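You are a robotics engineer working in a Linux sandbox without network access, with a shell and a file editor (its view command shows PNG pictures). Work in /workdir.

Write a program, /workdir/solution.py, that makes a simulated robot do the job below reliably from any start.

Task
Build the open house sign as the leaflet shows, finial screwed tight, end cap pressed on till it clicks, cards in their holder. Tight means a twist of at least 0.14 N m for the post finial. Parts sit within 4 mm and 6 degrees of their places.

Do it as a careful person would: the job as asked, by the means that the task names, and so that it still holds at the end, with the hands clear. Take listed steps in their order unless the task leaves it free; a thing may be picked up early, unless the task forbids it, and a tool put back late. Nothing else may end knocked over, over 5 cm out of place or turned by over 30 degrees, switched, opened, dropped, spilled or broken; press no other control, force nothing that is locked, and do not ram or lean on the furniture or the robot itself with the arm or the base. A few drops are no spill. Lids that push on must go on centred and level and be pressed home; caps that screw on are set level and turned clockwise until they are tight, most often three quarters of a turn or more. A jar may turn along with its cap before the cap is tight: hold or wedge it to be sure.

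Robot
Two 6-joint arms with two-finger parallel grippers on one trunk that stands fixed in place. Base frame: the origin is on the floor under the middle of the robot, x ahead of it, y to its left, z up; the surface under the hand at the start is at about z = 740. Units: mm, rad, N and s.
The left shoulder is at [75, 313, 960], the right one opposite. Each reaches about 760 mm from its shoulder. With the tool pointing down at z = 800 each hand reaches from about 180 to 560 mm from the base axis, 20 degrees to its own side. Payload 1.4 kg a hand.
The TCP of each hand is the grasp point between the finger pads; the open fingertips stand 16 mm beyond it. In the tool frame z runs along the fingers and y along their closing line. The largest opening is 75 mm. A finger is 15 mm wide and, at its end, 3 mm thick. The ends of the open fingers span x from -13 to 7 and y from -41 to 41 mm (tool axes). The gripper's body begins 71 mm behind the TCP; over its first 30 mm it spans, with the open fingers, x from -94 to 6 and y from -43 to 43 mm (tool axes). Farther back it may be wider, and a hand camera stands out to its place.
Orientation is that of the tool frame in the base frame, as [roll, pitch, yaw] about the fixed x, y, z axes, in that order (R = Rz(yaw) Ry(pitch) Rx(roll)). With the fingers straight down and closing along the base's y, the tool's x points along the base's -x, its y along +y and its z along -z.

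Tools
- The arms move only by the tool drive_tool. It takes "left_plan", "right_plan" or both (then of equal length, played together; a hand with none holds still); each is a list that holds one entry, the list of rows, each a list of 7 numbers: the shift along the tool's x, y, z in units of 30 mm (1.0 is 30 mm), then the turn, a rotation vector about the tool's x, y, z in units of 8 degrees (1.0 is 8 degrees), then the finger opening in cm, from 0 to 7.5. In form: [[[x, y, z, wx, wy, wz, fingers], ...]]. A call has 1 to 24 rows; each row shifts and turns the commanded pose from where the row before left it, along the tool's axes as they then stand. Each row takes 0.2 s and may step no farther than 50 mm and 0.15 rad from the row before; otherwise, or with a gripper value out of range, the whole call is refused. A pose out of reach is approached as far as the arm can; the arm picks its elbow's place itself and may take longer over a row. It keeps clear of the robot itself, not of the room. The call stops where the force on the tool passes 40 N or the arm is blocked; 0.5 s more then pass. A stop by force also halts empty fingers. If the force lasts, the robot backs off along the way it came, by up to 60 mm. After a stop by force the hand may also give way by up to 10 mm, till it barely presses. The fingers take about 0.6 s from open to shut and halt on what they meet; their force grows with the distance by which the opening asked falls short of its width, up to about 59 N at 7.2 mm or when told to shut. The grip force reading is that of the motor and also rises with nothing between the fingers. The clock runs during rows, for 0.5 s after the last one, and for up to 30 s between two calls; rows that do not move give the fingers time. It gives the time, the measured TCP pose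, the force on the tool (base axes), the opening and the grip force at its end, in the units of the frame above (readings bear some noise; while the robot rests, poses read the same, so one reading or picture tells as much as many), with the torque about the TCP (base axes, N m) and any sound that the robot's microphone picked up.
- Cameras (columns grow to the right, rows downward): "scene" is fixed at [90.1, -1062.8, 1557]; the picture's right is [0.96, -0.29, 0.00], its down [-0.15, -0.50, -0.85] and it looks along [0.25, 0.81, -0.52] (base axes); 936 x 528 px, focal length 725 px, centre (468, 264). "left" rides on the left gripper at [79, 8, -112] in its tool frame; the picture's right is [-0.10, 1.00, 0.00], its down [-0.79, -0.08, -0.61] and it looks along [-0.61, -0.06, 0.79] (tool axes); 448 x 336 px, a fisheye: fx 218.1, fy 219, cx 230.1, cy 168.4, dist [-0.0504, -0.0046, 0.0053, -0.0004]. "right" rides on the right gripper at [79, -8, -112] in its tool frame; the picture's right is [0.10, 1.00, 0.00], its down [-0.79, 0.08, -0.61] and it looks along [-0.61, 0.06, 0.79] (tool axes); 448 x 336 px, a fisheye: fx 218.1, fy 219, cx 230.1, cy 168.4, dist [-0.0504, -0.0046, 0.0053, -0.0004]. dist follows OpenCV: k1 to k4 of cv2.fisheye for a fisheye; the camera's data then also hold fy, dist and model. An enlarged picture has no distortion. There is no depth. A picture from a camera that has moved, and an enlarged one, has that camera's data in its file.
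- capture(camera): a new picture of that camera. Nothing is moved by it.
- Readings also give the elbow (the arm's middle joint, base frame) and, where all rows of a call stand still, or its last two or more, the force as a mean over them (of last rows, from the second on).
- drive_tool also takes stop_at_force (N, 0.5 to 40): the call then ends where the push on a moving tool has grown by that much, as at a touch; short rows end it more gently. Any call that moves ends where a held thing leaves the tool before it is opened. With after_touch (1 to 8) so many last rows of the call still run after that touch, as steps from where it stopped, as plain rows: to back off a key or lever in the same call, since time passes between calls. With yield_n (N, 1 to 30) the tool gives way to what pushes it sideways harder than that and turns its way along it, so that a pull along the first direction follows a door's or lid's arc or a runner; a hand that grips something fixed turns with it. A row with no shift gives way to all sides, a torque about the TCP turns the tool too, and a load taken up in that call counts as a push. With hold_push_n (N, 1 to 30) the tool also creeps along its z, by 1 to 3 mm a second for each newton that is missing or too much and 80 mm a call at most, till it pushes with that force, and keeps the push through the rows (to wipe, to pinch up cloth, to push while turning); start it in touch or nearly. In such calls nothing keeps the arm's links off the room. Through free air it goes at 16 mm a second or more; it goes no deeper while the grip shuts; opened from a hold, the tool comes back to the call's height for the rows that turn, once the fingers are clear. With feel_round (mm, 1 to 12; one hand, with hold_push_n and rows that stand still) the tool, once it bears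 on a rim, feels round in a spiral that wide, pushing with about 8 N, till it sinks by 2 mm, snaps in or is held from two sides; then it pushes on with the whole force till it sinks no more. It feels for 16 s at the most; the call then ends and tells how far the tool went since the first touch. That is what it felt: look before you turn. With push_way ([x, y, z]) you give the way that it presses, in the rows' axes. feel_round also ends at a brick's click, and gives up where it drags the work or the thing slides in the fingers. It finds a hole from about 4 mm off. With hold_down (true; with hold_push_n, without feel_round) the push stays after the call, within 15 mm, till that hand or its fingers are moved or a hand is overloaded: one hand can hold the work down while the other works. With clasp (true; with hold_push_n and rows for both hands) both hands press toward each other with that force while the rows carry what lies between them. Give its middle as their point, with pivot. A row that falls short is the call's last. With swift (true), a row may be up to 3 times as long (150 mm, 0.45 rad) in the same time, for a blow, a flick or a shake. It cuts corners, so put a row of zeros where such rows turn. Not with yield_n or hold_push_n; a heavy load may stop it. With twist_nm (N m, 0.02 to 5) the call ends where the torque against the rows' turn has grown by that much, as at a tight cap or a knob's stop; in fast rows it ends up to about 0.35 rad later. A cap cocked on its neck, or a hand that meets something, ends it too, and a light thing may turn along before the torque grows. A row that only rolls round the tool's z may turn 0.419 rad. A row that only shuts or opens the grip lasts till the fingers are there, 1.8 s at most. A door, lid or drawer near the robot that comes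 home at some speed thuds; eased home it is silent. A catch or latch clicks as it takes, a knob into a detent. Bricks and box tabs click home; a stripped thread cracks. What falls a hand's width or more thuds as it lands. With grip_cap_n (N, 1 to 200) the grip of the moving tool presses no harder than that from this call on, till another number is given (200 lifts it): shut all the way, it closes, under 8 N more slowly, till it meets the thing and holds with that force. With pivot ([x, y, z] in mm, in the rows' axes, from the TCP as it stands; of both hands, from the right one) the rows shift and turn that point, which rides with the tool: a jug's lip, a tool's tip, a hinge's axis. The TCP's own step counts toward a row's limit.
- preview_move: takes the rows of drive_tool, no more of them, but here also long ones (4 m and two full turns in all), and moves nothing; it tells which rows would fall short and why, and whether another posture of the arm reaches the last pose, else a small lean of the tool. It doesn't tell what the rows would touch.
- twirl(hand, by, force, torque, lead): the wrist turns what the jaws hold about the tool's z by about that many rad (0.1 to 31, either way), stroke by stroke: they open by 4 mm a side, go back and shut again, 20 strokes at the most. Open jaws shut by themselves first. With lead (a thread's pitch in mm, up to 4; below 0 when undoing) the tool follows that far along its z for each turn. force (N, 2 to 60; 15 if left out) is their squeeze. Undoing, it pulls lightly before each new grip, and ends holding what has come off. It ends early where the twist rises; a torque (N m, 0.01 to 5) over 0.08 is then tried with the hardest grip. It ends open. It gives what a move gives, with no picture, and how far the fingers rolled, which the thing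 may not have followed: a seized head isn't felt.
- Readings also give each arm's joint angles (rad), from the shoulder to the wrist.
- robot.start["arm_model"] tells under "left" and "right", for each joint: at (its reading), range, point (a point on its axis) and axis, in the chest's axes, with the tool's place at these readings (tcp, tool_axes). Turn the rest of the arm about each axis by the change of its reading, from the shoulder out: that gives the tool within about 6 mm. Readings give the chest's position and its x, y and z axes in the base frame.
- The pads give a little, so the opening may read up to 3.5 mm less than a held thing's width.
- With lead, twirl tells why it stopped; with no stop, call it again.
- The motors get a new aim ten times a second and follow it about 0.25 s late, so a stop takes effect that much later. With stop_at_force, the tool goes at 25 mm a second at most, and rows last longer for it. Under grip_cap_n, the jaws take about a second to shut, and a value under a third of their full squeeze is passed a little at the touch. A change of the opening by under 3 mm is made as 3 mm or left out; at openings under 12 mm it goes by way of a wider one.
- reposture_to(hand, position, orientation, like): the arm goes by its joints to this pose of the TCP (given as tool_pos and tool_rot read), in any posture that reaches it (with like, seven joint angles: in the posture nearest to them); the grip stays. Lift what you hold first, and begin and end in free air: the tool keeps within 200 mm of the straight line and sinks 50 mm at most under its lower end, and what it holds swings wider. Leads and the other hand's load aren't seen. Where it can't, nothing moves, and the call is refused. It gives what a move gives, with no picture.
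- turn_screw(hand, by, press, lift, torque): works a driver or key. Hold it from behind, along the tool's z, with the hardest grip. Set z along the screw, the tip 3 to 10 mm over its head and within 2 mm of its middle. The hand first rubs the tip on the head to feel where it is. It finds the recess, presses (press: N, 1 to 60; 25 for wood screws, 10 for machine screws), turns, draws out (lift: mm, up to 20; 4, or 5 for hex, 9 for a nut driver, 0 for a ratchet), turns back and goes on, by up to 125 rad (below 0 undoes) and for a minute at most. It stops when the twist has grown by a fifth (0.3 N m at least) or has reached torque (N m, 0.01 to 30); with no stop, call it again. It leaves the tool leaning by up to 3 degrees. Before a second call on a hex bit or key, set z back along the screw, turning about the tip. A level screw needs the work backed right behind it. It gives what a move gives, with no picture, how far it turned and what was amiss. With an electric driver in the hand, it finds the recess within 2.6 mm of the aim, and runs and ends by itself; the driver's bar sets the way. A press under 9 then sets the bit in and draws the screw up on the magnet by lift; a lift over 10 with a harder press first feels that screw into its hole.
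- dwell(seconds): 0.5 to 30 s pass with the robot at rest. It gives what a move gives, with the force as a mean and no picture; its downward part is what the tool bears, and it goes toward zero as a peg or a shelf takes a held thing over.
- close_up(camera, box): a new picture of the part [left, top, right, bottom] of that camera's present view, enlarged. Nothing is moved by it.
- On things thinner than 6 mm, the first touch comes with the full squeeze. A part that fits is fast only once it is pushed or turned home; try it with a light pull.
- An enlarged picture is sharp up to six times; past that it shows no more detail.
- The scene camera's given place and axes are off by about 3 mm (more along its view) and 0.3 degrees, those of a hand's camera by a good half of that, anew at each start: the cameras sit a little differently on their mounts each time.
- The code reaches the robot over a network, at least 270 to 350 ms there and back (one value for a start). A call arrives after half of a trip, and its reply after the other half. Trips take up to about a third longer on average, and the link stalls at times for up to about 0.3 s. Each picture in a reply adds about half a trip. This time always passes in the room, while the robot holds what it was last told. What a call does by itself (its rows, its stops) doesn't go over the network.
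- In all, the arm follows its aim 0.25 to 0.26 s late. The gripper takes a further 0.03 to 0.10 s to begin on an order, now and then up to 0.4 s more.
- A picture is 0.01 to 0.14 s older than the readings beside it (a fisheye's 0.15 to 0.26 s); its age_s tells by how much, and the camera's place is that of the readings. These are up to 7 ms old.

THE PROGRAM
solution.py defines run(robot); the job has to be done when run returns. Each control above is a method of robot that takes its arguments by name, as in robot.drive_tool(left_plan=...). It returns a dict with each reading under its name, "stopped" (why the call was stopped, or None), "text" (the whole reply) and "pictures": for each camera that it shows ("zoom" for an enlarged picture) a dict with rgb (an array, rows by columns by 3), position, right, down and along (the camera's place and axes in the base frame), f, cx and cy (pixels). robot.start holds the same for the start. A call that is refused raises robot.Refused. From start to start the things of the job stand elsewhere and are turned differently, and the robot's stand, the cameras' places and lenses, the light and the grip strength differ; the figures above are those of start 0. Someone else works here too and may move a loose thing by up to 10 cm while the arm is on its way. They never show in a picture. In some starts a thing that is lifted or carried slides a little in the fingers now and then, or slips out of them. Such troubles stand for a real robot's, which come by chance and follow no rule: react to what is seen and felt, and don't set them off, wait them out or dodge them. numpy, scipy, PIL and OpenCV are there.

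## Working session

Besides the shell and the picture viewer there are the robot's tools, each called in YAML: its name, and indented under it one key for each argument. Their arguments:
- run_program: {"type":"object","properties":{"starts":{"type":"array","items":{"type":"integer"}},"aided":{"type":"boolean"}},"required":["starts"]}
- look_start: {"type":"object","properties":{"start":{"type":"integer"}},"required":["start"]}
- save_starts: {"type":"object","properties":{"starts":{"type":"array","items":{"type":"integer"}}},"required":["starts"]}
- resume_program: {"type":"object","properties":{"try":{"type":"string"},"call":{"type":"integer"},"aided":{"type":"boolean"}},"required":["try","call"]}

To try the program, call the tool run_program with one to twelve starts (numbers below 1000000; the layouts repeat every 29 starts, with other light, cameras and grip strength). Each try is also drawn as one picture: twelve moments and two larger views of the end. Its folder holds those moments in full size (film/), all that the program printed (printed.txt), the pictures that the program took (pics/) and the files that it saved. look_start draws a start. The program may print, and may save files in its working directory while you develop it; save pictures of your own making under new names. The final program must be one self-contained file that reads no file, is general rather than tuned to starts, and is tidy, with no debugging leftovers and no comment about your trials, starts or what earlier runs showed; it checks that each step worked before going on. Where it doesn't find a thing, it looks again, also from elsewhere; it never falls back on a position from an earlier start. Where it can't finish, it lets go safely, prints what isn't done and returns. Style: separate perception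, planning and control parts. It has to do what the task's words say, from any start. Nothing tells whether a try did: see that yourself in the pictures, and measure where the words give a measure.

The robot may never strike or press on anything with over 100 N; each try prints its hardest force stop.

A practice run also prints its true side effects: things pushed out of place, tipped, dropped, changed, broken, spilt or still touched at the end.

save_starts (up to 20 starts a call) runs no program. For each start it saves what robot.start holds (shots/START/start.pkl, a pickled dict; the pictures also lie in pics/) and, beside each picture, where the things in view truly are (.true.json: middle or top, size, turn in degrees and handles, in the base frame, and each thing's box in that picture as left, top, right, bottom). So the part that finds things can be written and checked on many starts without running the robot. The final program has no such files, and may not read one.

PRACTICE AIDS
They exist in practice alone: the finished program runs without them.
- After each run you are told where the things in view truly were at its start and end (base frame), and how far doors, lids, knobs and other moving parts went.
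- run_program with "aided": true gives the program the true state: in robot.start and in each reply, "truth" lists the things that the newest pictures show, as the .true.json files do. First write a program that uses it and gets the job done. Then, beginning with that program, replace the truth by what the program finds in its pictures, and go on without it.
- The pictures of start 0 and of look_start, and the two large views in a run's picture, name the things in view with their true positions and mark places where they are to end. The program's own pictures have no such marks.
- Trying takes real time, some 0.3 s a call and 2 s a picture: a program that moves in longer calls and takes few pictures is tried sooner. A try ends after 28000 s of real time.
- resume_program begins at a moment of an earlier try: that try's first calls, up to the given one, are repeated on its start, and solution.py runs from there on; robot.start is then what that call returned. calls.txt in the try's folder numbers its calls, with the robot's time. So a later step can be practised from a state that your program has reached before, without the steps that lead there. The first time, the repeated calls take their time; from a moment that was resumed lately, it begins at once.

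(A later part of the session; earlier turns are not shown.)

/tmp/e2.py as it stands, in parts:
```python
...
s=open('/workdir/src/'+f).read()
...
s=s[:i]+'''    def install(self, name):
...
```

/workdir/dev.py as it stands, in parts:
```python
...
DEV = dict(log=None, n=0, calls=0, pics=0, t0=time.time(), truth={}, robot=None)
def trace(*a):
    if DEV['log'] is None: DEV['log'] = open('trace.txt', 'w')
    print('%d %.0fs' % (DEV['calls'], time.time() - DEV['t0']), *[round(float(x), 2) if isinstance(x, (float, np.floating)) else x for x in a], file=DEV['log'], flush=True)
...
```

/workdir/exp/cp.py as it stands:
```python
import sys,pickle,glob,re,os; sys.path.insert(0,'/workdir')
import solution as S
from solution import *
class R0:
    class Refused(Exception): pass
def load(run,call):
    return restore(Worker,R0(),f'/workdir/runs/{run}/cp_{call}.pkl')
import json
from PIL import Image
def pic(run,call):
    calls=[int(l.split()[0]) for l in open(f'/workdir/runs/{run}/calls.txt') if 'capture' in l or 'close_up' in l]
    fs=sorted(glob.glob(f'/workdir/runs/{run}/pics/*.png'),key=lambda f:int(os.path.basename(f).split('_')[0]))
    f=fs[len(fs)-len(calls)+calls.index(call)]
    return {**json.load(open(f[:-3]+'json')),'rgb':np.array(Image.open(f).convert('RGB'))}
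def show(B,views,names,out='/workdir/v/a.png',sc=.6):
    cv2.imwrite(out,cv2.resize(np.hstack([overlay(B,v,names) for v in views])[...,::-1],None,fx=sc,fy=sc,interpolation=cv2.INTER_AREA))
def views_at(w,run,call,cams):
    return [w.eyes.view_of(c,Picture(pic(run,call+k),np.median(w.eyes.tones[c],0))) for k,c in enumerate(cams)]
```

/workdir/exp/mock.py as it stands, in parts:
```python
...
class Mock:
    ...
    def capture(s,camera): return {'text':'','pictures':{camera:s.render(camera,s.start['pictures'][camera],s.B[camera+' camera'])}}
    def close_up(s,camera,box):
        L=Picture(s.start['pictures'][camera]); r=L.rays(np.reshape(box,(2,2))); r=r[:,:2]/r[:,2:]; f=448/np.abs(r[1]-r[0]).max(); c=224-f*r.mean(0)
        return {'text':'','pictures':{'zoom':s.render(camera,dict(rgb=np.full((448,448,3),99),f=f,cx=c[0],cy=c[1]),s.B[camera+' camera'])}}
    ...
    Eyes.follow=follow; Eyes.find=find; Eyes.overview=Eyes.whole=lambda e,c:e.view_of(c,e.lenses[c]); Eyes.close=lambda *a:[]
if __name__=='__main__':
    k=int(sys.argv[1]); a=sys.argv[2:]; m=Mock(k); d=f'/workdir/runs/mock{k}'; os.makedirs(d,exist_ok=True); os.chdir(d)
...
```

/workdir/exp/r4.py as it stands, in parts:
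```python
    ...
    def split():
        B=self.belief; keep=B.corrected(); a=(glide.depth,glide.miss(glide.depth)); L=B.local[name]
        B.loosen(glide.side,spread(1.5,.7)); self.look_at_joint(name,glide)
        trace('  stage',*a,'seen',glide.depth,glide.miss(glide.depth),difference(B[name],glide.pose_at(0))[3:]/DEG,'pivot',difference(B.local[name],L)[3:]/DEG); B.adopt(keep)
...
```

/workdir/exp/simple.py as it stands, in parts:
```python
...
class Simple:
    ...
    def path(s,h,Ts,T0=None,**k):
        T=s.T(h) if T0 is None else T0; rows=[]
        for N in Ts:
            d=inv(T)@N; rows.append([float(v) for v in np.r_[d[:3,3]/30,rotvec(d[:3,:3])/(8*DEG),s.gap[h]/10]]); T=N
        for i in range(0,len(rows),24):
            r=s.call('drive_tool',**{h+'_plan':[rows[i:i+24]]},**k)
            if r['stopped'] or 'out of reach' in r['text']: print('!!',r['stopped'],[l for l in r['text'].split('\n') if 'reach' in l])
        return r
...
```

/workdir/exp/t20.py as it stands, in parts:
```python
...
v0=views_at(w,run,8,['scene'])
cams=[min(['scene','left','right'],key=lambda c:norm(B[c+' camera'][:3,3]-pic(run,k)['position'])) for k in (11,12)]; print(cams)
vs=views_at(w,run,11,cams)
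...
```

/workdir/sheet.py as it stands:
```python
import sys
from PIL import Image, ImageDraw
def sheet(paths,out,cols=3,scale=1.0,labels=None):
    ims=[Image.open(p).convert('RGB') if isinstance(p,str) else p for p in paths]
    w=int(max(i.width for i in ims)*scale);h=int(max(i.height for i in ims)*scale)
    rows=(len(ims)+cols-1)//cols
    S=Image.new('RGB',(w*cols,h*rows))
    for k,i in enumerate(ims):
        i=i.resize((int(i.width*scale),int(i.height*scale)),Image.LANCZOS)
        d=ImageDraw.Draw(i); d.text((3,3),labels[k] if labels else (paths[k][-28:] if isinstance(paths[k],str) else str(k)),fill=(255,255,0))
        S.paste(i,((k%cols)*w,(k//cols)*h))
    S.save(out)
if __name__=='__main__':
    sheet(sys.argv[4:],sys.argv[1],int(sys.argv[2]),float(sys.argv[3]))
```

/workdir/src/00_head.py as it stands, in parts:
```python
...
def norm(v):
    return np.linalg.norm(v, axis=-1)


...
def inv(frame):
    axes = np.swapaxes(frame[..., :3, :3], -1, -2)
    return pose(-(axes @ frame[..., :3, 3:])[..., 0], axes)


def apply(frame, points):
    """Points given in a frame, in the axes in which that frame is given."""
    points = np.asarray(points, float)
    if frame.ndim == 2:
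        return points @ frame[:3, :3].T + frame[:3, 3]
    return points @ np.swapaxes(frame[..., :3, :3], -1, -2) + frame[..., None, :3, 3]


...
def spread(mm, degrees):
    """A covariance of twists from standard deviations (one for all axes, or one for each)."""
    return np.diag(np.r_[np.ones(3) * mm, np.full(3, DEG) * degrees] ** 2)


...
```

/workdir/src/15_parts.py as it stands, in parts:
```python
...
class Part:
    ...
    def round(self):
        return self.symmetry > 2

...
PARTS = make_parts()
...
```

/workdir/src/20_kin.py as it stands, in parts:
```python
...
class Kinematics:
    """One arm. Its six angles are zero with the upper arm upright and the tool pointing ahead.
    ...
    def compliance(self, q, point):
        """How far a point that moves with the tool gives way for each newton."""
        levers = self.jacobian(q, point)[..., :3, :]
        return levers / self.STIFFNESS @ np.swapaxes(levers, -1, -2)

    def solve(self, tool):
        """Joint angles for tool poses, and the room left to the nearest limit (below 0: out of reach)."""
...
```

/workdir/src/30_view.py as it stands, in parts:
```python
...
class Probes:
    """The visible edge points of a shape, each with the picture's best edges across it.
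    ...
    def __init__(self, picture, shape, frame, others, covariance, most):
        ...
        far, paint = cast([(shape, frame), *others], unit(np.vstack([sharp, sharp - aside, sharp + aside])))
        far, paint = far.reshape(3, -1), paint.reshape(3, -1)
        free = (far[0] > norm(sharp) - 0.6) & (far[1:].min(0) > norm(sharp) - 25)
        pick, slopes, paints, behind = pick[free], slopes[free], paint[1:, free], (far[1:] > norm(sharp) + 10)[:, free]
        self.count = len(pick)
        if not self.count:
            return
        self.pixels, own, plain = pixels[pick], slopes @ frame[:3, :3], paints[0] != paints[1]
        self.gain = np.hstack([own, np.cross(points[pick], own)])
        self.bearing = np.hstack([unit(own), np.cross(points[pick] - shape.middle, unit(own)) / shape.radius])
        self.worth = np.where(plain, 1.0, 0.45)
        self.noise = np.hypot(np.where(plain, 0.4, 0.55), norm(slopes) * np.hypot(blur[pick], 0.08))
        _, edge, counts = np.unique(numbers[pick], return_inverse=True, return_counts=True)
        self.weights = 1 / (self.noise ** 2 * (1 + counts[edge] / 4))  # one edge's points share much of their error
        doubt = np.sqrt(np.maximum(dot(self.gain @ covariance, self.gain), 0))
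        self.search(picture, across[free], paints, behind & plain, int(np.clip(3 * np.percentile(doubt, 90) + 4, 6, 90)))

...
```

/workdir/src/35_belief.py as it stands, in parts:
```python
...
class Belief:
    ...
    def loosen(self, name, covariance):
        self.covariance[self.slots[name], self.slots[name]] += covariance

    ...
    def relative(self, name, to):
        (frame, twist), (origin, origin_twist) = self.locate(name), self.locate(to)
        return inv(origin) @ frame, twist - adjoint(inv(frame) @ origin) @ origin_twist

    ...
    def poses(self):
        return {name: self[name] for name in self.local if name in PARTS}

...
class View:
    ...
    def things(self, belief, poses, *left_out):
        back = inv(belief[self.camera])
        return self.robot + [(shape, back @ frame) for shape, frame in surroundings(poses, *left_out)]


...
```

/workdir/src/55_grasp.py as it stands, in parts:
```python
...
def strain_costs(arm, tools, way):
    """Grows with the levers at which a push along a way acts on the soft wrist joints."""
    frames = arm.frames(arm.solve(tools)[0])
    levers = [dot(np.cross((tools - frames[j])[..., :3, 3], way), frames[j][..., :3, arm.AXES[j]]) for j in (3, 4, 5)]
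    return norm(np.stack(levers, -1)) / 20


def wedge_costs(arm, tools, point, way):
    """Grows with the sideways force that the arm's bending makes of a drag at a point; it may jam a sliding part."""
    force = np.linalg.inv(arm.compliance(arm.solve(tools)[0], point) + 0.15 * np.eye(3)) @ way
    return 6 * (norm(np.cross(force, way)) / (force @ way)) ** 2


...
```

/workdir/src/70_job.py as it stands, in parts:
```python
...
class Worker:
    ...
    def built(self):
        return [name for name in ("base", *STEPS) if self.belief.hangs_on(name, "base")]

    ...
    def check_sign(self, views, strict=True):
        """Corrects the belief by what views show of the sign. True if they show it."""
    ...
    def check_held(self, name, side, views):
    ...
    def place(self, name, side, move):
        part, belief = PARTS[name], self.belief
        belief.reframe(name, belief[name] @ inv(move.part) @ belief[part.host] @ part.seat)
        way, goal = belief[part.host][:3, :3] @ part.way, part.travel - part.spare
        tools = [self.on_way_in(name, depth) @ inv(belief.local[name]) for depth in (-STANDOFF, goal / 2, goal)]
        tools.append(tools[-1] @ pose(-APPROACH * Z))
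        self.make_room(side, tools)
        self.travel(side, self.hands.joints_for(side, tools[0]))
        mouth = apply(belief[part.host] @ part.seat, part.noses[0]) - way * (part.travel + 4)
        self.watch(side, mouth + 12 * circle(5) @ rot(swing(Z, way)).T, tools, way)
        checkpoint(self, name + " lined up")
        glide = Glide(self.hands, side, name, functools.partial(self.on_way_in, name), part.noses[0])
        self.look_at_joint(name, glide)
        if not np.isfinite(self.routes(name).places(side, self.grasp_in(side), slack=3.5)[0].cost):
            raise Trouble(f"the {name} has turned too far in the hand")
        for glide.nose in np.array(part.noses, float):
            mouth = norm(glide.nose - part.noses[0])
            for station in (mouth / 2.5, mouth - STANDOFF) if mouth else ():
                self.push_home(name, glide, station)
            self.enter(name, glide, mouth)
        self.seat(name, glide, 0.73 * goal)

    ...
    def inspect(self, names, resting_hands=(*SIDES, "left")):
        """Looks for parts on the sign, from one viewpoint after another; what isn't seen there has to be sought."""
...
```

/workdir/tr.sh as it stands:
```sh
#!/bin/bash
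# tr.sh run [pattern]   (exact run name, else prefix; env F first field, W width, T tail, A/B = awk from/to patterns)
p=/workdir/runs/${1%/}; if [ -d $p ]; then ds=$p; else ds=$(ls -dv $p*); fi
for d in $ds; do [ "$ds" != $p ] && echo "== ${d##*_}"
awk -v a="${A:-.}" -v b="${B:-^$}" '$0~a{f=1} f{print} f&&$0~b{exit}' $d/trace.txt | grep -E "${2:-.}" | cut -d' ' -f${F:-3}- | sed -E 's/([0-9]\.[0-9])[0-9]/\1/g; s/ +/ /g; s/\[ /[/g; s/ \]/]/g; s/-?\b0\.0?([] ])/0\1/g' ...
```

```bash
cd /workdir && A='MOVE arm place' B='MOVE peg take' ./tr.sh 040_start2 '^[0-9]+ [0-9]+s (fit|press|seen|RECAL|edge|FIND|SIGN|TROUBLE|rele)' | head -40; python3 sheet.py v/a.png 1 0.6 runs/040_start2/f081.jpg runs/040_start2/f083.jpg; sed -n 1,159p src/20_kin.py | grep -n "def solve" -A36
```

```text
fit#64 base+ n665 f77 w69 moved 1.1mm 0.1deg
fit#65 arm n388 f63 w36 moved 0.3mm 0.7deg
seen -15.4 [-0.8 0 1.1] [0.4 -0.8 0.1]
fit#66 base+ n585 f76 w71 moved 2.2mm 0.1deg
fit#67 arm n330 f63 w44 moved 0.5mm 0.2deg
seen -10.8 [0.2 0 -3.8] [-0.6 -0.3 0.1]
edge [0 8. -11.] -> 5.8 [0.2 0 0.1]
press 9.8 2.5 1.0 -> 11.0 [1.7 0 1.7] [0.3 0 -0.2] [5.8, -2.4, -0.3]
fit#68 base+ n554 f72 w61 moved 2.0mm 0.5deg
fit#69 arm n310 f66 w41 moved 2.9mm 2.3deg
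seen 10.7 [0.6 0 1.2] [2.1 -2.1 -0.6]
press 23.8 1.5 0 -> 15.0 [-0.3 0 0.3] [-1.1 -1.3 1.2] [-8.4, -11.0, 2.1]
fit#70 base+ n557 f72 w65 moved 3.0mm 0.4deg
fit#71 arm n310 f69 w44 moved 0.2mm 0.6deg
seen 11.4 [0.2 0 0.1] [-0.3 -1.2 1.0]
press 25.7 3 1 -> 18.3 [-0.6 -0.1 -5.8] [-1.9 -0.7 0.8] [3.3, -7.9, 4.3]
fit#72 base+ n566 f65 w37 moved 5.1mm 1.1deg
fit#73 arm n303 f65 w39 moved 1.6mm 4.2deg
seen 14.8 [0 0 0.1] [1.8 -1.1 1.8]
press 29.0 4 2 -> 22.3 [-0.2 0 -4.0] [-1.6 -0.3 0.8] [-1.2, -9.3, 2.8]
press 34.3 4 2 -> 25.4 [0 -0.1 -4.8] [-2.1 -0.4 0.6] [3.2, -10.3, 6.0]
fit#74 base+ n558 f68 w60 moved 5.2mm 0.6deg
fit#75 arm n271 f65 w36 moved 0.7mm 3.4deg
seen 21.2 [0.3 0 0.2] [0.6 -0.9 0.1]
press 36.0 6 1.5 -> 27.1 [-0.7 0 -3.1] [-1.6 -0.2 0.5] [3.5, -12.2, 4.9]
fit#76 base+ n420 f66 w58 moved 5.7mm 0.7deg
fit#77 arm n201 f58 w25 moved 1.2mm 2.6deg
seen 22.0 [0.6 0 0] [0.3 -0.5 -0.1]
press 37.2 6 2.5 -> 26.2 [1.1 -0.1 -6.0] [-2.3 0 0.2] [-1.7, -12.8, 4.4]
fit#78 base+ n429 f65 w54 moved 4.6mm 0.7deg
fit#79 arm n207 f60 w23 moved 3.8mm 3.6deg
seen 19.5 [0.7 0 -0.1] [0.5 -1.2 -0.3]
press 33.9 9 2 -> 31.9 [3.5 0 -1.2] [-0.5 -1.1 0.3] [4.9, -6.4, 3.5]
press 43.9 9 2 -> 41.5 [4.6 0 -2.4] [-0.9 -1.6 0.7] [5.1, -6.9, 4.3]
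press 53.5 9 2 -> 51.6 [4.6 0 -2.2] [-0.7 -1.8 0.9] [5.8, -6.6, 5.0]
press 57.0 9 2 -> 56.4 [5.4 0 -0.3] [-0.3 -1.8 0.9] [6.0, -8.2, 2.9]
fit#80 base+ n385 f18 w3 moved 7.8mm 2.2deg
RECAL left 385.2 0.1 0.5 [-7.8 -27.1 -0.4 0 -0.6 -1.9]
fit#81 arm n197 f32 w9 moved 1.2mm 0.7deg
seen 55.2 [8.5 0 -4.8] [-0.8 -0.1 -1.3]
138:    def solve(self, tool):
139-        """Joint angles for tool poses, and the room left to the nearest limit (below 0: out of reach)."""
140-        wrist = inv(self.foot()) @ tool @ inv(self.TOOL)
141-        at = wrist[..., :3, 3]
142-        yaw = np.arctan2(at[..., 1], at[..., 0])
143-        axes = axis_turns(2, -yaw) @ wrist[..., :3, :3]
144-        pitch = np.arctan2(-axes[..., 2, 0], axes[..., 0, 0])
145-        bend = np.arcsin(np.clip(axes[..., 1, 0], -1, 1))
146-        roll = np.arctan2(-axes[..., 1, 2], axes[..., 1, 1])
147-        out = np.hypot(at[..., 0], at[..., 1]) - self.LINKS[1, 0] - self.LINKS[4, 0] * np.cos(pitch)
148-        up = at[..., 2] + self.LINKS[4, 0] * np.sin(pitch)
149-        upper, fore = self.LINKS[2, 2], norm(self.LINKS[3])
150-        cosine = (out ** 2 + up ** 2 - upper ** 2 - fore ** 2) / (2 * upper * fore)
151-        fold = np.arccos(np.clip(cosine, -1, 1))
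152-        shoulder = np.arctan2(out, up) - np.arctan2(fore * np.sin(fold), upper + fore * np.cos(fold))
153-        elbow = fold + self.straight
154-        angles = np.stack([yaw, shoulder, elbow, wrap(pitch - shoulder - elbow), bend, roll], -1)
155-        q = angles - self.play(angles - self.play(angles))
156-        room = np.minimum(q - self.low, self.high - q).min(-1)
157-        return q, np.minimum(room, np.where(cosine < 1, np.inf, 1 - self.LEAST_FOLD - cosine))
158-
159-
```

View /workdir/v/a.png

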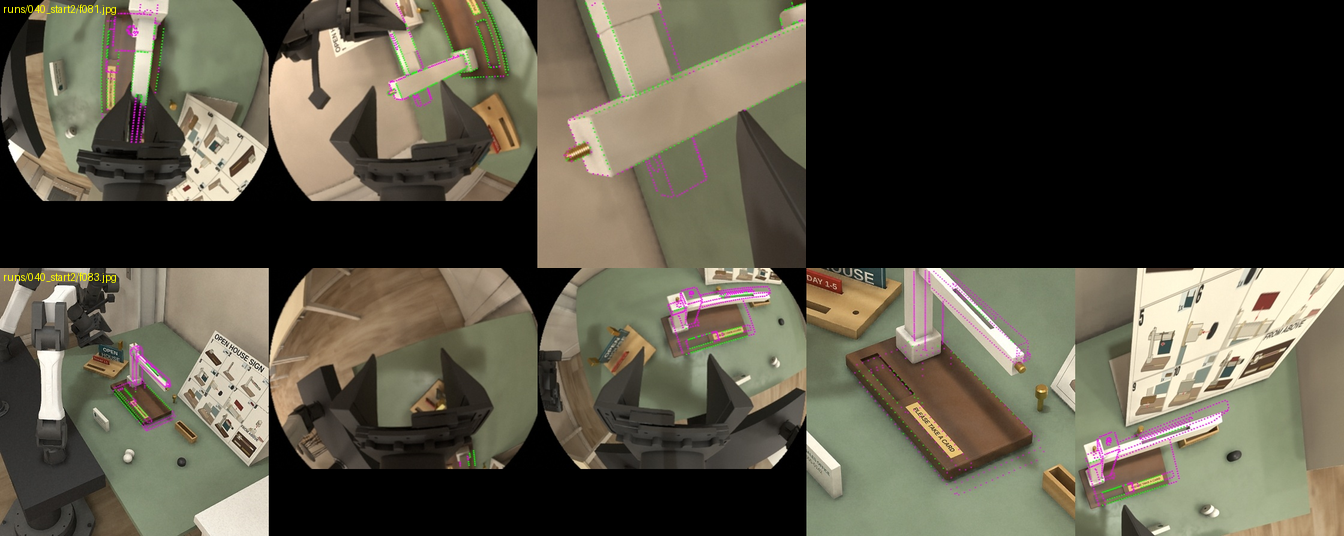

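```bash
cd /workdir/exp && cat > t21.py <<'EOF'
from cp import *
def rows(name,runs):
  for d in sorted(g for r in runs for g in glob.glob(f'/workdir/runs/{r}*')):
    run=os.path.basename(d); L=[l.split(None,2) for l in open(d+'/trace.txt') if l[0].isdigit()]
    for i,l in enumerate(L):
        if l[2].startswith(f'checkpoint {name} lined up'):
            seg=list(itertools.takewhile(lambda m:not m[2].startswith(('MOVE','checkpoint')),L[i+1:]))
            try: w=load(run,l[0])
            except Exception as e: print(run,repr(e)[:40]); continue
            yield run,w,[m[2] for m in seg]
if __name__=='__main__':
  name=sys.argv[1]
  for run,w,seg in rows(name,sys.argv[2:]):
    B=w.belief; s=B.parent[name]; g=inv(B.local[name]); P=PARTS[name]; way=B[P.host][:3,:3]@P.way
    pr=[float(m.split()[2]) for m in seg if m.startswith('press')]
    print(run[:3]+run[9:].rjust(3),s[0],np.round(g[:3,3]).astype(int),np.round(g[:3,2],1),'y',np.round(g[:3,1]).astype(int),'q',np.round(B.q[s][2:],1),'wedge %.1f strain %.1f'%(wedge_costs(B.arms[s],B[s],apply(B[name],P.noses[0]),way),strain_costs(B.arms[s],B[s],way)),len(pr),max(pr,default=0),[m.split()[2] for m in seg if m.startswith('ENTERED')],[m[12:30] for m in seg if m.startswith('TROUBLE')])
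EOF
python3 t21.py arm 039 040 | sed -E 's/ +/ /g'; python3 t21.py rider 040 | sed -E 's/ +/ /g'; cd ..; ./tr.sh 040 RECAL | grep -v == | head -30; grep -n "low\b\|LEAST_FOLD\|STIFFNESS" src/20_kin.py; python3 -c "
import pickle;from solution import *
k=Kinematics('left',pickle.load(open('shots/0/start.pkl','rb')));print(k.low,k.high)"
```

```text
039 0 r [51 0 -7] [-0.6 -0. -0.8] y [ 0 -1 0] q [-0.4 1. 0.7 -1.1] wedge 2.3 strain 8.0 4 1.5 ['0'] []
039 1 r [49 0 -7] [-0.5 -0. -0.9] y [0 1 0] q [-0.3 1.2 0.5 1.4] wedge 1.4 strain 6.2 8 4.0 ['0'] []
039 13 l [ 15 -4 -14] [0.5 0.9 0. ] y [0 0 1] q [-0.9 -0.5 0.5 1.6] wedge 1.0 strain 8.3 0 0 [] ['left hand met some']
039 13 l [ 14 -4 -14] [ 0.5 0.9 -0. ] y [0 0 1] q [-0.8 -0.6 0.4 1.6] wedge 1.3 strain 8.3 10 9.0 ['0'] ["arm doesn't go hom"]
039 13 r [121 -1 -14] [-0.8 0.6 0. ] y [0 0 1] q [ 0.2 -1.2 1.3 1.6] wedge 0.3 strain 3.6 5 2.5 ['1'] []
039 2 r [50 0 -7] [-0.5 -0. -0.9] y [0 1 0] q [-0.3 1.2 0.5 1.5] wedge 1.2 strain 6.1 5 2.5 [] ['thing holds the ri']
039 2 r [51 0 -7] [-0.4 -0. -0.9] y [0 1 0] q [-0.4 1.3 0.4 1.5] wedge 1.5 strain 6.6 9 9.0 ['1'] ["right hand can't r"]
039 2 r [49 0 -5] [-0.5 -0. -0.9] y [0 1 0] q [-0.7 1.4 0.4 1.4] wedge 1.3 strain 6.2 6 3.0 ['0'] []
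039 3 r [51 0 -9] [-0.6 -0. -0.8] y [ 0 -1 0] q [-0.3 0.9 0.7 -1. ] wedge 2.3 strain 8.0 5 1.5 ['0'] []
039 5 r [100 1 -6] [-0.5 -0. -0.9] y [0 1 0] q [-0.7 1.3 0.5 1.5] wedge 1.0 strain 6.2 8 3.0 ['0'] []
039 7 r [51 0 -8] [-0.6 -0. -0.8] y [ 0 -1 0] q [-0.4 0.9 0.7 -1.1] wedge 2.4 strain 8.2 4 1.5 ['0'] []
039 9 l [ 42 -1 -14] [-0.4 0.9 0. ] y [ 0 0 -1] q [-0.2 -1. 1.1 -1.5] wedge 3.4 strain 8.6 8 6.0 ['2'] []
040 0 r [50 0 -6] [-0.6 0. -0.8] y [ 0 -1 0] q [-0.4 1. 0.7 -1.1] wedge 2.3 strain 7.9 5 1.5 ['0'] []
040 1 r [48 0 -8] [-0.5 -0. -0.9] y [0 1 0] q [-0.3 1.2 0.5 1.4] wedge 1.3 strain 6.2 6 3.0 ['0'] []
040 11 r [123 0 -6] [-0.5 -0. -0.9] y [0 1 0] q [-0.7 1.2 0.5 1.7] wedge 0.8 strain 6.2 1 2.5 ['1'] ["right hand can't r"]
040 11 l [ 68 1 -14] [-0.3 0.9 0. ] y [ 0 0 -1] q [ 0.1 -1.2 1.2 -1.6] wedge 3.9 strain 8.6 5 3.0 ['0'] []
040 13 l [ 15 -4 -14] [ 0.5 0.9 -0. ] y [0 0 1] q [-0.9 -0.5 0.5 1.6] wedge 1.0 strain 8.3 7 4.0 ['0'] []
040 14 r [124 0 -7] [-0.5 -0. -0.9] y [0 1 0] q [-0.7 1.3 0.5 1.7] wedge 0.8 strain 6.2 7 3.0 ['0'] ["right hand can't r"]
040 2 r [50 0 -7] [-0.5 -0. -0.9] y [0 1 0] q [-0.3 1.2 0.5 1.5] wedge 1.2 strain 6.1 11 9.0 ['0'] ["right hand can't r"]
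040 3 r [51 -1 -8] [-0.6 -0. -0.8] y [ 0 -1 0] q [-0.3 0.9 0.6 -1. ] wedge 2.4 strain 8.0 5 3.0 ['0'] []
040 5 r [99 0 -6] [-0.5 -0. -0.9] y [0 1 0] q [-0.7 1.3 0.5 1.5] wedge 1.0 strain 6.2 4 1.5 ['0'] []
040 7 r [50 0 -8] [-0.6 -0. -0.8] y [ 0 -1 0] q [-0.4 0.9 0.7 -1.1] wedge 2.4 strain 8.2 6 1.5 ['0'] []
040 0 r [38 0 28] [-0.6 -0. -0.8] y [0 1 0] q [-0.3 1.1 0.8 1.8] wedge 4.5 strain 7.0 2 2.5 ['1'] []
040 1 r [18 0 26] [-0.5 -0. -0.9] y [0 1 0] q [-0.5 1.4 0.5 1.4] wedge 2.4 strain 6.1 5 2.9 ['2'] []
040 11 l [-22 0 27] [ 0.8 -0. -0.6] y [0 1 0] q [-1.1 1.2 -0.8 1. ] wedge 1.8 strain 5.3 1 2.5 [] ["left hand can't re"]
040 11 r [38 0 29] [-0.6 -0. -0.8] y [0 1 0] q [-0.7 1.1 0.7 1.8] wedge 4.3 strain 7.1 1 1.5 ['0'] []
040 2 l [-39 -1 27] [ 0.8 -0. -0.6] y [0 1 0] q [-1. 1. -0.7 0.8] wedge 2.9 strain 5.9 2 2.7 [] ["left hand can't re"]
040 2 l [-39 -1 27] [ 0.8 0. -0.7] y [0 1 0] q [-1.1 1.1 -0.6 0.8] wedge 2.8 strain 5.8 1 2.5 [] ["left hand can't re"]
040 2 r [38 0 28] [-0.7 -0. -0.8] y [0 1 0] q [-0.4 1.3 0.7 1.5] wedge 4.5 strain 7.1 1 1.5 ['0'] []
040 3 l [-23 0 29] [ 0.6 -0. -0.8] y [0 1 0] q [-0.9 1.1 -0.5 1. ] wedge 1.3 strain 4.3 6 3.0 ['2'] []
040 7 r [37 0 28] [-0.6 0. -0.8] y [ 0 -1 0] q [-0.5 1. 0.7 -1. ] wedge 1.7 strain 4.2 1 1.5 ['0'] []
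RECAL left 385.2 0.1 0.5 [-7.8 -27.1 -0.4 0 -0.6 -1.9]
RECAL left 209.2 0.2 0.5 [2.5 25.6 -0.5 0.4 0.8 0.5]
RECAL left 172.5 0.4 0.4 [-1.6 1.6 2.0 -0.5 0.4 -0.2]
RECAL right 2206.4 0.4 0.6 [-7.2 -1.4 0.6 0 0.4 -0.9]
RECAL left 206.0 0.4 0.5 [1.5 -0.8 -1.4 -0.2 0 -0.2]
14:    for low, high in ends:
15:        shape.solid(corners(low, high), ANY)
21:    def cut(z, x_low, x_high, y_low, y_high):
22:        return [(x, side * y, z) for x in (x_low, x_high) for y in (y_low, y_high)]
71:    STIFFNESS = np.array([400, 400, 400, 17, 17, 17]) * 1000  # N mm for each rad
74:    LEAST_FOLD = 0.2
82:        self.low, self.high = ends.min(0), ends.max(0)
84:        self.low[2] = self.straight + self.LEAST_FOLD
136:        return levers / self.STIFFNESS @ np.swapaxes(levers, -1, -2)
139:        """Joint angles for tool poses, and the room left to the nearest limit (below 0: out of reach)."""
156:        room = np.minimum(q - self.low, self.high - q).min(-1)
157:        return q, np.minimum(room, np.where(cosine < 1, np.inf, 1 - self.LEAST_FOLD - cosine))
[-3.02 -1.54 -1.13 -1.54 -1.54 -2.06] [2.58 2.06 1.48 1.54 1.54 2.06]
```

```bash
cd /workdir/exp && cat > t22.py <<'EOF'
from t21 import *
name=sys.argv[1]
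for run,w,seg in rows(name,sys.argv[2:]):
    B=w.belief; s=B.parent[name]; P=PARTS[name]; way=B[P.host][:3,:3]@P.way
    c=B.arms[s].compliance(B.q[s],apply(B[name],P.noses[0]))@way
    print('==',run,s,'tool z',np.round(B[s][:3,2],1),'C',np.round(c,1)); out=''; last=''
    def v(m): return '(%.1f,%.1f)'%tuple(map(float,re.findall(r'\[([^\]]*)\]',m.split('->')[-1])[0].split()[:2]))
    for m in seg:
        if m.startswith('steer'): 
            if out: print('  ',out); out=''
            last=v(m)
        elif m.startswith(('press','edge')): out=(out or last)+' %s%.0f%s'%(m[0],float(m.split('->')[1].split()[0]),v(m))
        elif m.startswith('seen') and out: out+=' s%.0f%s'%(float(m.split()[1]),v(m))
        elif m.startswith('ENTERED'): print('  ',out,'OK'); break
EOF
python3 t22.py peg 039 040_start0 040_start1 040_start3| head -64;  cd ..; for s in 0 3 5; do A='ENTERED post' B='released' ./tr.sh 040_start$s '^[0-9]+ [0-9]+s press' | cut -d' ' -f2,3,6 | tr '\n' '|';  A='ENTERED arm' B='released' ./tr.sh 040_start$s '^[0-9]+ [0-9]+s press' | cut -d' ' -f2,3,6 | tr '\n' '|'; A='ENTERED panel' B='released' ./tr.sh 040_start$s '^[0-9]+ [0-9]+s press' | cut -d' ' -f2,3,6 | tr '\n' '|';echo; done
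```

```text
== 039_start0 left tool z [ 0.  -0.8 -0.7] C [-0.5  1.2 -1.5]
   (0.5,0.1) p1(-0.6,-1.2) p2(0.2,-2.0) s1(-0.4,-1.0)
   (0.3,-0.3) p5(-0.3,0.1) p13(-1.4,1.2) s13(0.3,0.9) OK
== 039_start1 left tool z [ 0.  -0.8 -0.7] C [-0.8  1.5 -1.9]
   (-1.4,-0.1) p1(-1.2,-0.8) p1(0.7,-1.9) s0(0.0,-1.4)
   (-1.3,-0.2) p-2(2.0,-1.7) p1(1.9,0.1) s0(3.0,2.3)
   (-1.8,0.9) p7(-0.9,1.9) s8(-0.3,2.8) OK
== 039_start13 left tool z [ 0.1 -1.  -0.2] C [-0.8  0.9 -2.9]
   (-0.3,0.1) p2(1.5,1.9) p2(1.2,-1.4) s0(0.8,0.2)
   (-0.0,0.6) p1(2.0,-0.6) p2(2.8,-1.3) s0(4.0,0.3)
   (-0.3,-0.2) p2(-1.2,-1.1) p18(-3.6,1.1) s18(0.2,2.4) OK
== 039_start2 left tool z [-0.1 -0.8 -0.5] C [ 0.1  1.  -2.6]
   (-0.3,-0.0) p1(-0.1,0.1) p2(1.5,-1.3) s1(1.0,-1.0)
   (-0.2,-1.0) p0(1.6,0.8) p2(0.5,-0.6) s0(2.4,0.0)
   (1.0,-0.2) p6(-0.6,1.2) p21(-1.2,3.5) s23(-0.5,2.0) OK
== 039_start3 left tool z [-0.  -0.7 -0.7] C [-0.5  1.3 -1.4]
   (0.8,0.1) p0(-0.4,-1.6) p1(-0.1,-1.3) s0(-0.5,-1.1)
   (-0.4,-0.0) p1(3.7,0.7) p2(3.3,-1.1) s0(3.0,-0.5)
   (0.7,-0.0) p1(-0.3,-0.7) p3(-0.5,-1.2) s0(-0.4,-0.5)
   (-0.3,-0.0) p1(0.6,-0.9) p2(0.4,-1.4) s0(0.3,-0.4)
   (-0.0,-0.5) p6(-0.6,0.9) p15(0.5,2.5) s15(0.2,2.0) OK
== 039_start5 left tool z [-0.1 -0.9 -0.4] C [ 0.1  0.6 -2.7]
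   (1.1,0.8) p2(-0.5,0.0) p2(0.1,-1.0) s1(1.4,-0.3)
   (0.9,-0.3) p6(-1.4,0.5) p16(0.2,0.9) s16(0.1,2.0) OK
== 039_start7 left tool z [-0.  -0.6 -0.8] C [-0.2  1.3 -2. ]
   (0.1,0.3) p2(0.2,-0.9) p2(-0.4,-2.5) s1(-0.7,-0.8)
   (-0.3,0.7) p5(0.8,0.8) p14(1.1,2.5) s13(0.2,2.6) OK
== 039_start9 left tool z [ 0.2 -1.  -0.2] C [-0.4  0.6 -2.2]
   (0.1,0.2) p0(0.7,-0.2) p1(0.8,-1.2) s0(1.2,-0.2)
   (-0.3,0.1) p1(1.9,0.0) p2(2.0,-0.0) s0(3.1,-0.3)
   (0.2,0.8) p2(0.7,0.5) p2(1.9,-0.7) s0(1.3,-0.2)
   (0.2,-0.6) p1(0.7,-0.1) p1(1.5,-0.6) s0(2.9,0.0)
   (-0.4,-0.3) p0(1.7,0.8) p1(2.4,0.5) s0(2.5,0.4)
   (-0.1,-0.1) p1(1.4,-0.6) p2(2.2,-0.8) s0(2.5,0.4)
   (0.4,-0.8) p1(0.6,0.1) p1(2.0,-0.4) s0(3.1,0.5)
   (0.6,-0.1) p-1(2.2,-0.9) p2(1.9,-0.6) s0(3.8,0.8)
   (0.8,0.1) p-0(1.0,-0.1) p1(3.7,1.1) s0(3.7,0.8)
== 039_start9 left tool z [ 0.1 -1.  -0.2] C [-0.4  0.6 -2.2]
   (0.3,-0.1) p-0(1.6,-0.1) p0(1.5,-1.4) s-1(2.2,-0.4)
   (-0.2,0.2) p-0(3.7,0.7) p1(4.4,0.4) s0(4.8,1.0)
   (-0.4,-0.0) p-1(0.3,0.2) p2(3.0,0.8) s0(3.8,1.0)
   (0.6,-0.3) p0(2.4,0.9) p2(1.8,0.2) s0(2.5,1.1)
   (0.2,0.3) p-1(0.1,-0.6) p-1(0.9,-0.2) s-2(1.2,-0.3)
   (-0.7,-0.0) p-0(4.6,-0.2) p2(5.6,-0.7) s0(5.1,0.9)
   (0.4,0.1) p-2(1.2,-0.9) p-1(1.5,-2.4) s-3(3.0,-2.6)
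   (0.1,-0.3) p1(2.1,-0.1) p2(2.6,-0.1) s0(2.7,1.3)
   (-0.3,-0.0) p-0(0.8,-0.7) p2(2.4,-0.1) s0(3.1,1.3)
== 039_start9 left tool z [ 0.1 -1.  -0.2] C [-0.3  0.6 -2.2]
   (-0.5,-0.4) p0(1.4,-0.1) p1(3.0,0.1) s0(2.6,1.1)
   (-0.4,-0.4) p-2(-0.1,-1.2) p-1(-0.2,-0.9) s-3(0.7,-2.5)
   (0.1,-0.5) p2(2.5,1.1) p2(2.9,1.1) s0(3.0,1.4)
   (-0.2,-0.4) p-1(2.5,-0.4) p1(3.5,0.9) s0(3.4,1.3)
   (0.3,0.5) p-0(0.2,-0.0) p1(1.7,0.4) s-0(2.4,1.2)
   (-0.0,-0.1) p-2(0.6,-1.8) p-2(1.5,-1.6) s-3(2.3,-2.6)
   (0.5,-0.1) p-2(1.2,-0.8) p-2(2.3,-1.8) s-3(1.9,-2.6)
   (-0.3,-0.2) p-2(1.6,-1.2) p-1(2.1,-1.0) s-3(2.0,-2.5)
   (0.4,0.4) p1(2.3,1.0) p1(3.4,0.3) s0(2.9,1.3)
== 039_start9 left tool z [ 0.1 -1.  -0.2] C [-0.4  0.6 -2.2]
   (2.2,0.7) p7(-2.1,0.6) p19(-0.8,3.0) s19(0.1,3.9) OK
== 040_start0 left tool z [ 0.  -0.9 -0.5] C [-0.1  0.9 -2.5]
   (0.6,0.2) e0(1.7,-3.7) p0(1.1,-2.1) s-1(2.3,-4.5)
   (0.9,-0.1) e1(-1.7,-2.9) p1(-1.6,-3.2) s-1(-2.5,-5.1)
   (-0.2,-0.5) p1(0.0,-1.4) p2(0.2,-1.9) s0(0.3,-0.3)
   (0.5,-0.3) e11(0.5,1.0) s11(-0.1,2.5) OK
25.6 1.5 28.4|40.4 1.5 40.3|45.0 1.5 44.9|23.2 1.5 23.4|35.4 1.5 34.7|46.7 1.5 40.1|52.1 1.5 51.2|57.0 1.5 57.1|22.3 1.5 22.0|34.0 1.5 34.6|42.6 1.5 43.1|54.5 1.5 55.0|67.0 1.5 68.7|80.7 1.5 81.5|90.0 1.5 90.0|107.0 1 109.1|113.1 2.5 114.9|127.3 1.5 127.5|139.5 1.5 141.0|148.5 1.5 149.6|156.0 0 154.8|158.3 0 156.6|
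23.4 1.5 22.9|34.9 1.5 32.9|44.9 1.5 44.3|21.7 1.5 17.3|29.3 1.5 20.2|31.7 3 32.8|44.8 3 47.7|57.0 3 57.0|23.2 1.5 23.9|35.9 1.5 37.4|42.6 1.5 43.9|55.8 1.5 57.2|69.2 1.5 70.1|82.1 1.5 84.9|90.0 1.5 92.7|107.0 1 107.0|111.0 2.5 108.5|107.0 1 107.4|111.4 2.7 112.9|125.0 1.5 127.5|139.5 1.5 141.6|148.5 1.5 151.0|155.0 0 154.6|156.7 0 156.7|157.8 0 157.4|
22.2 1.5 22.3|34.3 1.5 33.1|45.0 1.5 44.4|20.9 1.5 21.4|33.4 1.5 33.6|45.6 1.5 44.8|56.8 1.5 56.1|
```

```bash
cd /workdir && A='peg lined up' B='ENTERED' ./tr.sh 040_start0 'peg n' | cut -d' ' -f1 | tr '\n' ' ';  A='peg lined up' B='ENTERED' ./tr.sh 040_start3 'peg n' | cut -d' ' -f1 | tr '\n' ' '; a=$(A='peg lined up' ./tr.sh 040_start0 'peg n' | head -1 | sed 's/fit#//; s/ .*//'); b=$(A='peg lined up' ./tr.sh 040_start3 'peg n' | head -1 | sed 's/fit#//; s/ .*//'); python3 - <<EOF
import cv2,numpy as np
o=[]
for f in ('runs/040_start0/f%03d.jpg'%$a,'runs/040_start3/f%03d.jpg'%$b):
    im=cv2.imread(f); o.append(np.hstack([cv2.resize(im[112:336,k*448+112:k*448+336],None,fx=2.5,fy=2.5,interpolation=cv2.INTER_CUBIC) for k in (1,3)]))
cv2.imwrite('v/a.png',np.vstack(o))
EOF
```

```text
fit#112 fit#114 fit#116 fit#118 fit#120 fit#122 fit#124 fit#126 fit#128 fit#80 fit#82 fit#84 fit#86 fit#88 
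```

View /workdir/v/a.png

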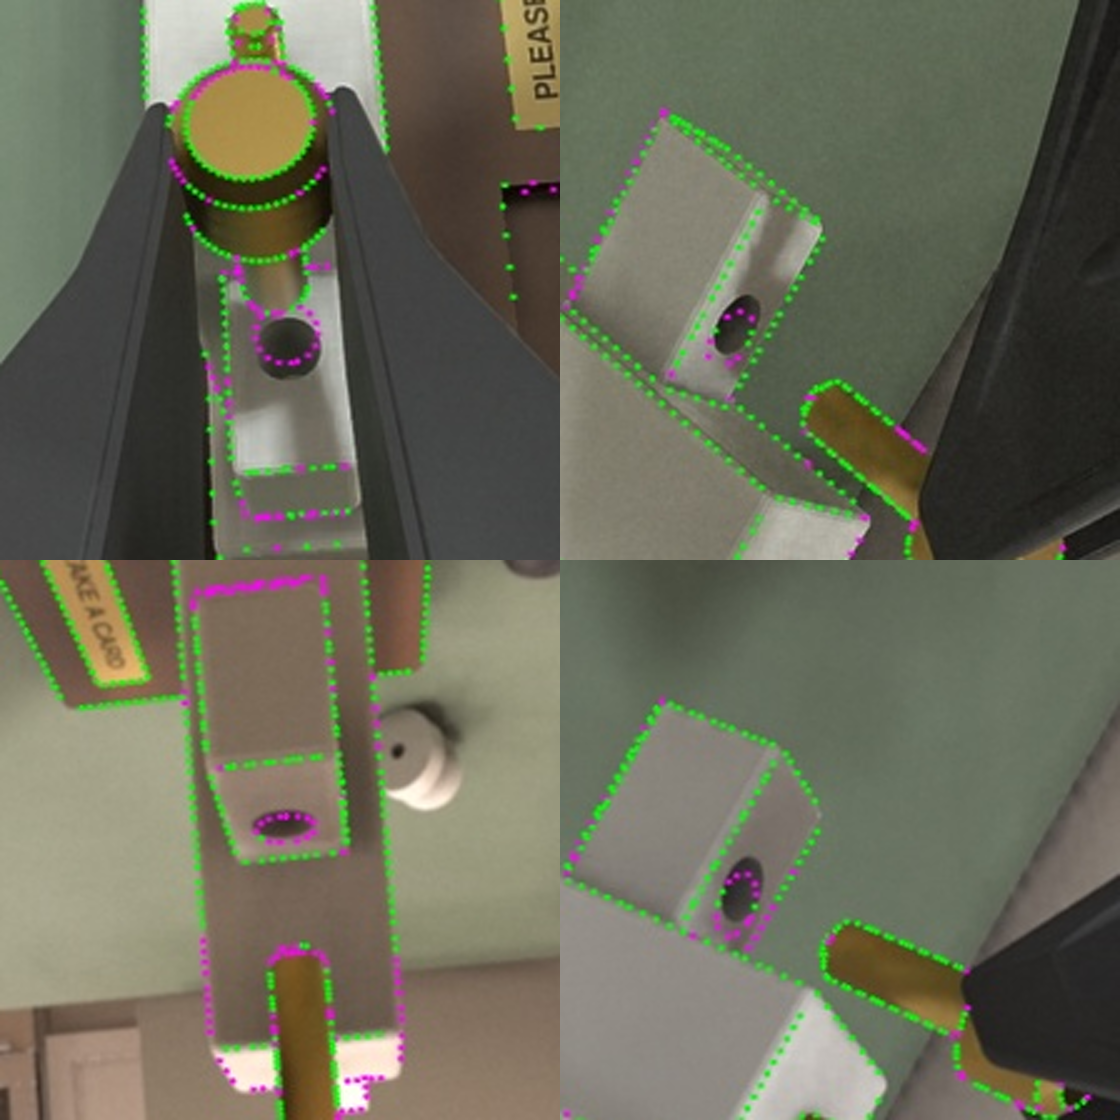

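```bash
cd /workdir/exp && grep -n "def outline" -A24 ../src/10_shape.py && cat > t23.py <<'EOF'
from t21 import *
import inspect, collections
src=inspect.getsource(S.Probes).replace("        self.gain = np.hstack","        self.pts, self.ids, self.tans = points[pick], numbers[pick], tangents[pick]\n        self.gain = np.hstack",1); exec(src,vars(S))
DEV['quiet']=1; S.trace=lambda *a:None
def sets(names,runs):
  for name in names:
    for run,w,seg in rows(name,runs):
        c=DEV['calls']; kinds={int(l.split()[0]):l.split()[3] for l in open(f'/workdir/runs/{run}/calls.txt')}; B=w.belief
        ks=list(itertools.takewhile(lambda k:kinds.get(k) in('capture','close_up'),range(c+1,c+6)))
        cams=[min(['scene','left','right'],key=lambda x:norm(B[x+' camera'][:3,3]-pic(run,k)['position'])) for k in ks]
        yield name,run,w,views_at(w,run,c+1,cams)
if __name__=='__main__':
  R=collections.defaultdict(list)
  for name,run,w,vs in sets(sys.argv[2:],['040','039_start3','039_start5','039_start7']):
    B=w.belief
    try:
        for n in w.built[1:]: B.loosen(n,spread(1,.5))
        w.check_sign(vs); w.check_held(name,B.parent[name],vs)
    except Trouble: continue
    for v,n in itertools.product(vs,[name,*w.built]):
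        p=S.Probes(v.picture,PARTS[n].shape,B.relative(n,v.camera)[0],v.things(B,B.poses(),n),spread(.9,0),500)
        if not p.count: continue
        own=p.gain[:,:3]; sc=norm(own)
        for k in np.flatnonzero(sc>1.6):
            m=p.merits[k]*np.exp(-(p.offsets[k]/sc[k]/2.5)**2/2); j=m.argmax()
            if m[j]>.25: R[n,int(p.ids[k])].append(np.r_[p.pts[k],own[k]/sc[k],p.offsets[k,j]/sc[k],hash((name,run))%9973])
  pickle.dump(dict(R),open(sys.argv[1],'wb'))
EOF
cat > t24.py <<'EOF'
import pickle,sys,numpy as np,collections
np.set_printoptions(precision=1,suppress=True)
R=collections.defaultdict(list)
for f in ('/tmp/ra.pkl','/tmp/rb.pkl'):
    for k,v in pickle.load(open(f,'rb')).items(): R[k]+=v
for k in sorted(R):
    a=np.array(R[k]); N,r=a[:,3:6],a[:,6]
    if len(a)<50 or len(set(a[:,7]))<4: continue
    w=np.ones(len(a))
    for _ in range(15): d=np.linalg.solve((N.T*w)@N+.04*w.sum()*np.eye(3),(N.T*w)@r); w=1/(1+((r-N@d)/.4)**2)
    if np.linalg.norm(d)>float(sys.argv[1]): print(k[0],k[1],len(a),a[:,:3].min(0).round().astype(int),a[:,:3].max(0).round().astype(int),'d',d,'q%.1f'%w.mean())
EOF
export OMP_NUM_THREADS=1; (python3 t23.py /tmp/ra.pkl arm peg cap cards & python3 t23.py /tmp/rb.pkl post panel rider finial holder; wait); python3 t24.py 0.45 | sed -E 's/ +/ /g; s/\[ /[/g'
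```

```text
160:    def outline(self, eye):
161-        """Edge points that face an eye: places as if sharp, true places, tangents, blur and edge numbers."""
162-        rows = np.vstack([self.edges, *self.rims(eye)])
163-        sight = unit(eye - rows[:, :3])
164-        facing = np.stack([dot(rows[:, 6:9], sight), dot(rows[:, 9:12], sight)])
165-        keep = facing.max(0) > 0.02
166-        rows, sight, crease = rows[keep], sight[keep], facing.min(0)[keep] > 0.02
167-        sharp, tangents, both, fillet = rows[:, :3], rows[:, 3:6], rows[:, 6:9] + rows[:, 9:12], rows[:, 12:13]
168-        out = unit(np.cross(tangents, sight))
169-        out = np.where(crease[:, None], unit(both), out * np.sign(dot(out, both))[:, None])
170-        blur = fillet[:, 0] * np.where(crease, 0.4, 0.06) + 0.15 * (rows[:, 13] < 0)
171-        return sharp, sharp + fillet * (out - both), tangents, blur, rows[:, 13]
172-
173-    def cast(self, eye, rays):
174-        """How far unit rays from an eye go till they hit the shape, and the paint there."""
175-        far, paint = np.full(len(rays), np.inf), np.full(len(rays), ANY)
176-        with np.errstate(divide="ignore", invalid="ignore"):
177-            a, b = (self.low - eye) / rays, (self.high - eye) / rays
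178-            near = np.flatnonzero(np.maximum(np.minimum(a, b).max(1), 0) < np.maximum(a, b).min(1))
179-            if len(near):
180-                slope = self.planes[:, :3] @ rays[near].T
181-                cross = -(self.planes[:, :3] @ eye + self.planes[:, 3] + 0.04)[:, None] / slope
182-                enter = np.maximum.reduceat(np.where(slope < 0, cross, -np.inf), self.first)
183-                leave = np.minimum.reduceat(np.where(slope >= 0, cross, np.inf), self.first)
184-                enter[~((enter < leave) & (enter > 0))] = np.inf
arm 15 550 [44 3 -8] [129 3 -8] d [0. 0.1 -0.7] q0.5
arm 27 57 [0 -7 -28] [0 5 -28] d [0.7 0. 0.2] q0.8
arm 32 178 [-37 0 0] [-33 4 0] d [-1.1 -0.7 -0. ] q0.6
arm 33 207 [-42 0 0] [-38 4 0] d [-0.8 -0.1 0. ] q0.5
arm 34 221 [-42 -4 0] [-38 0 0] d [-1.1 -0.3 0. ] q0.5
arm 35 193 [-37 -4 0] [-33 0 0] d [-1. 0.1 0.1] q0.4
arm 38 146 [186 -5 -14] [186 -1 -9] d [-0.5 0.2 0. ] q0.8
arm 42 238 [195 -5 -14] [195 -1 -9] d [0.5 -0. -0.1] q0.6
base 1 951 [-124 -65 0] [124 -63 2] d [0. 0.6 1.2] q0.7
base 2 2972 [-126 -65 19] [126 -63 22] d [0. -0.2 -0.7] q0.8
base 5 63 [-130 -60 0] [-128 61 3] d [0.3 0. 1.1] q0.6
base 6 95 [130 -59 2] [130 59 2] d [-0.5 -0. 0.3] q0.8
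base 13 295 [-109 -53 17] [-11 -53 17] d [0. -0.7 0.7] q0.6
base 18 84 [-10 -50 17] [-10 -26 17] d [-1.1 -0. -1.2] q0.6
base 26 1115 [-104 2 53] [-66 4 56] d [-0. -0.4 -0.6] q0.7
base 32 807 [-64 6 53] [-62 44 56] d [0.2 -0. -0.7] q0.6
cards 7 105 [-44 -5 51] [-43 5 51] d [-0. 0. 0.9] q0.6
finial 6 70 [-16 0 11] [-1 16 11] d [0.6 0. 0.3] q0.6
holder 2 1748 [-47 -13 27] [47 -13 28] d [-0. -0.1 -0.4] q0.9
holder 24 76 [46 8 5] [46 8 27] d [0.7 0.9 -0. ] q0.4
peg 7 137 [-4 -4 1] [0 -1 1] d [0.3 0.2 -0.6] q0.6
peg 8 65 [1 -4 1] [4 0 1] d [-0.4 0.1 -0.4] q0.8
post 2 1635 [-12 -14 199] [11 -12 200] d [0. -0.2 -0.4] q0.7
post 30 113 [-3 0 210] [-1 3 210] d [0.9 0.1 0.8] q0.6
post 31 178 [-3 -3 210] [0 -1 210] d [0.9 0.1 0.9] q0.4
rider 12 171 [41 2 2] [42 2 30] d [-0.4 0.3 0. ] q0.7
```

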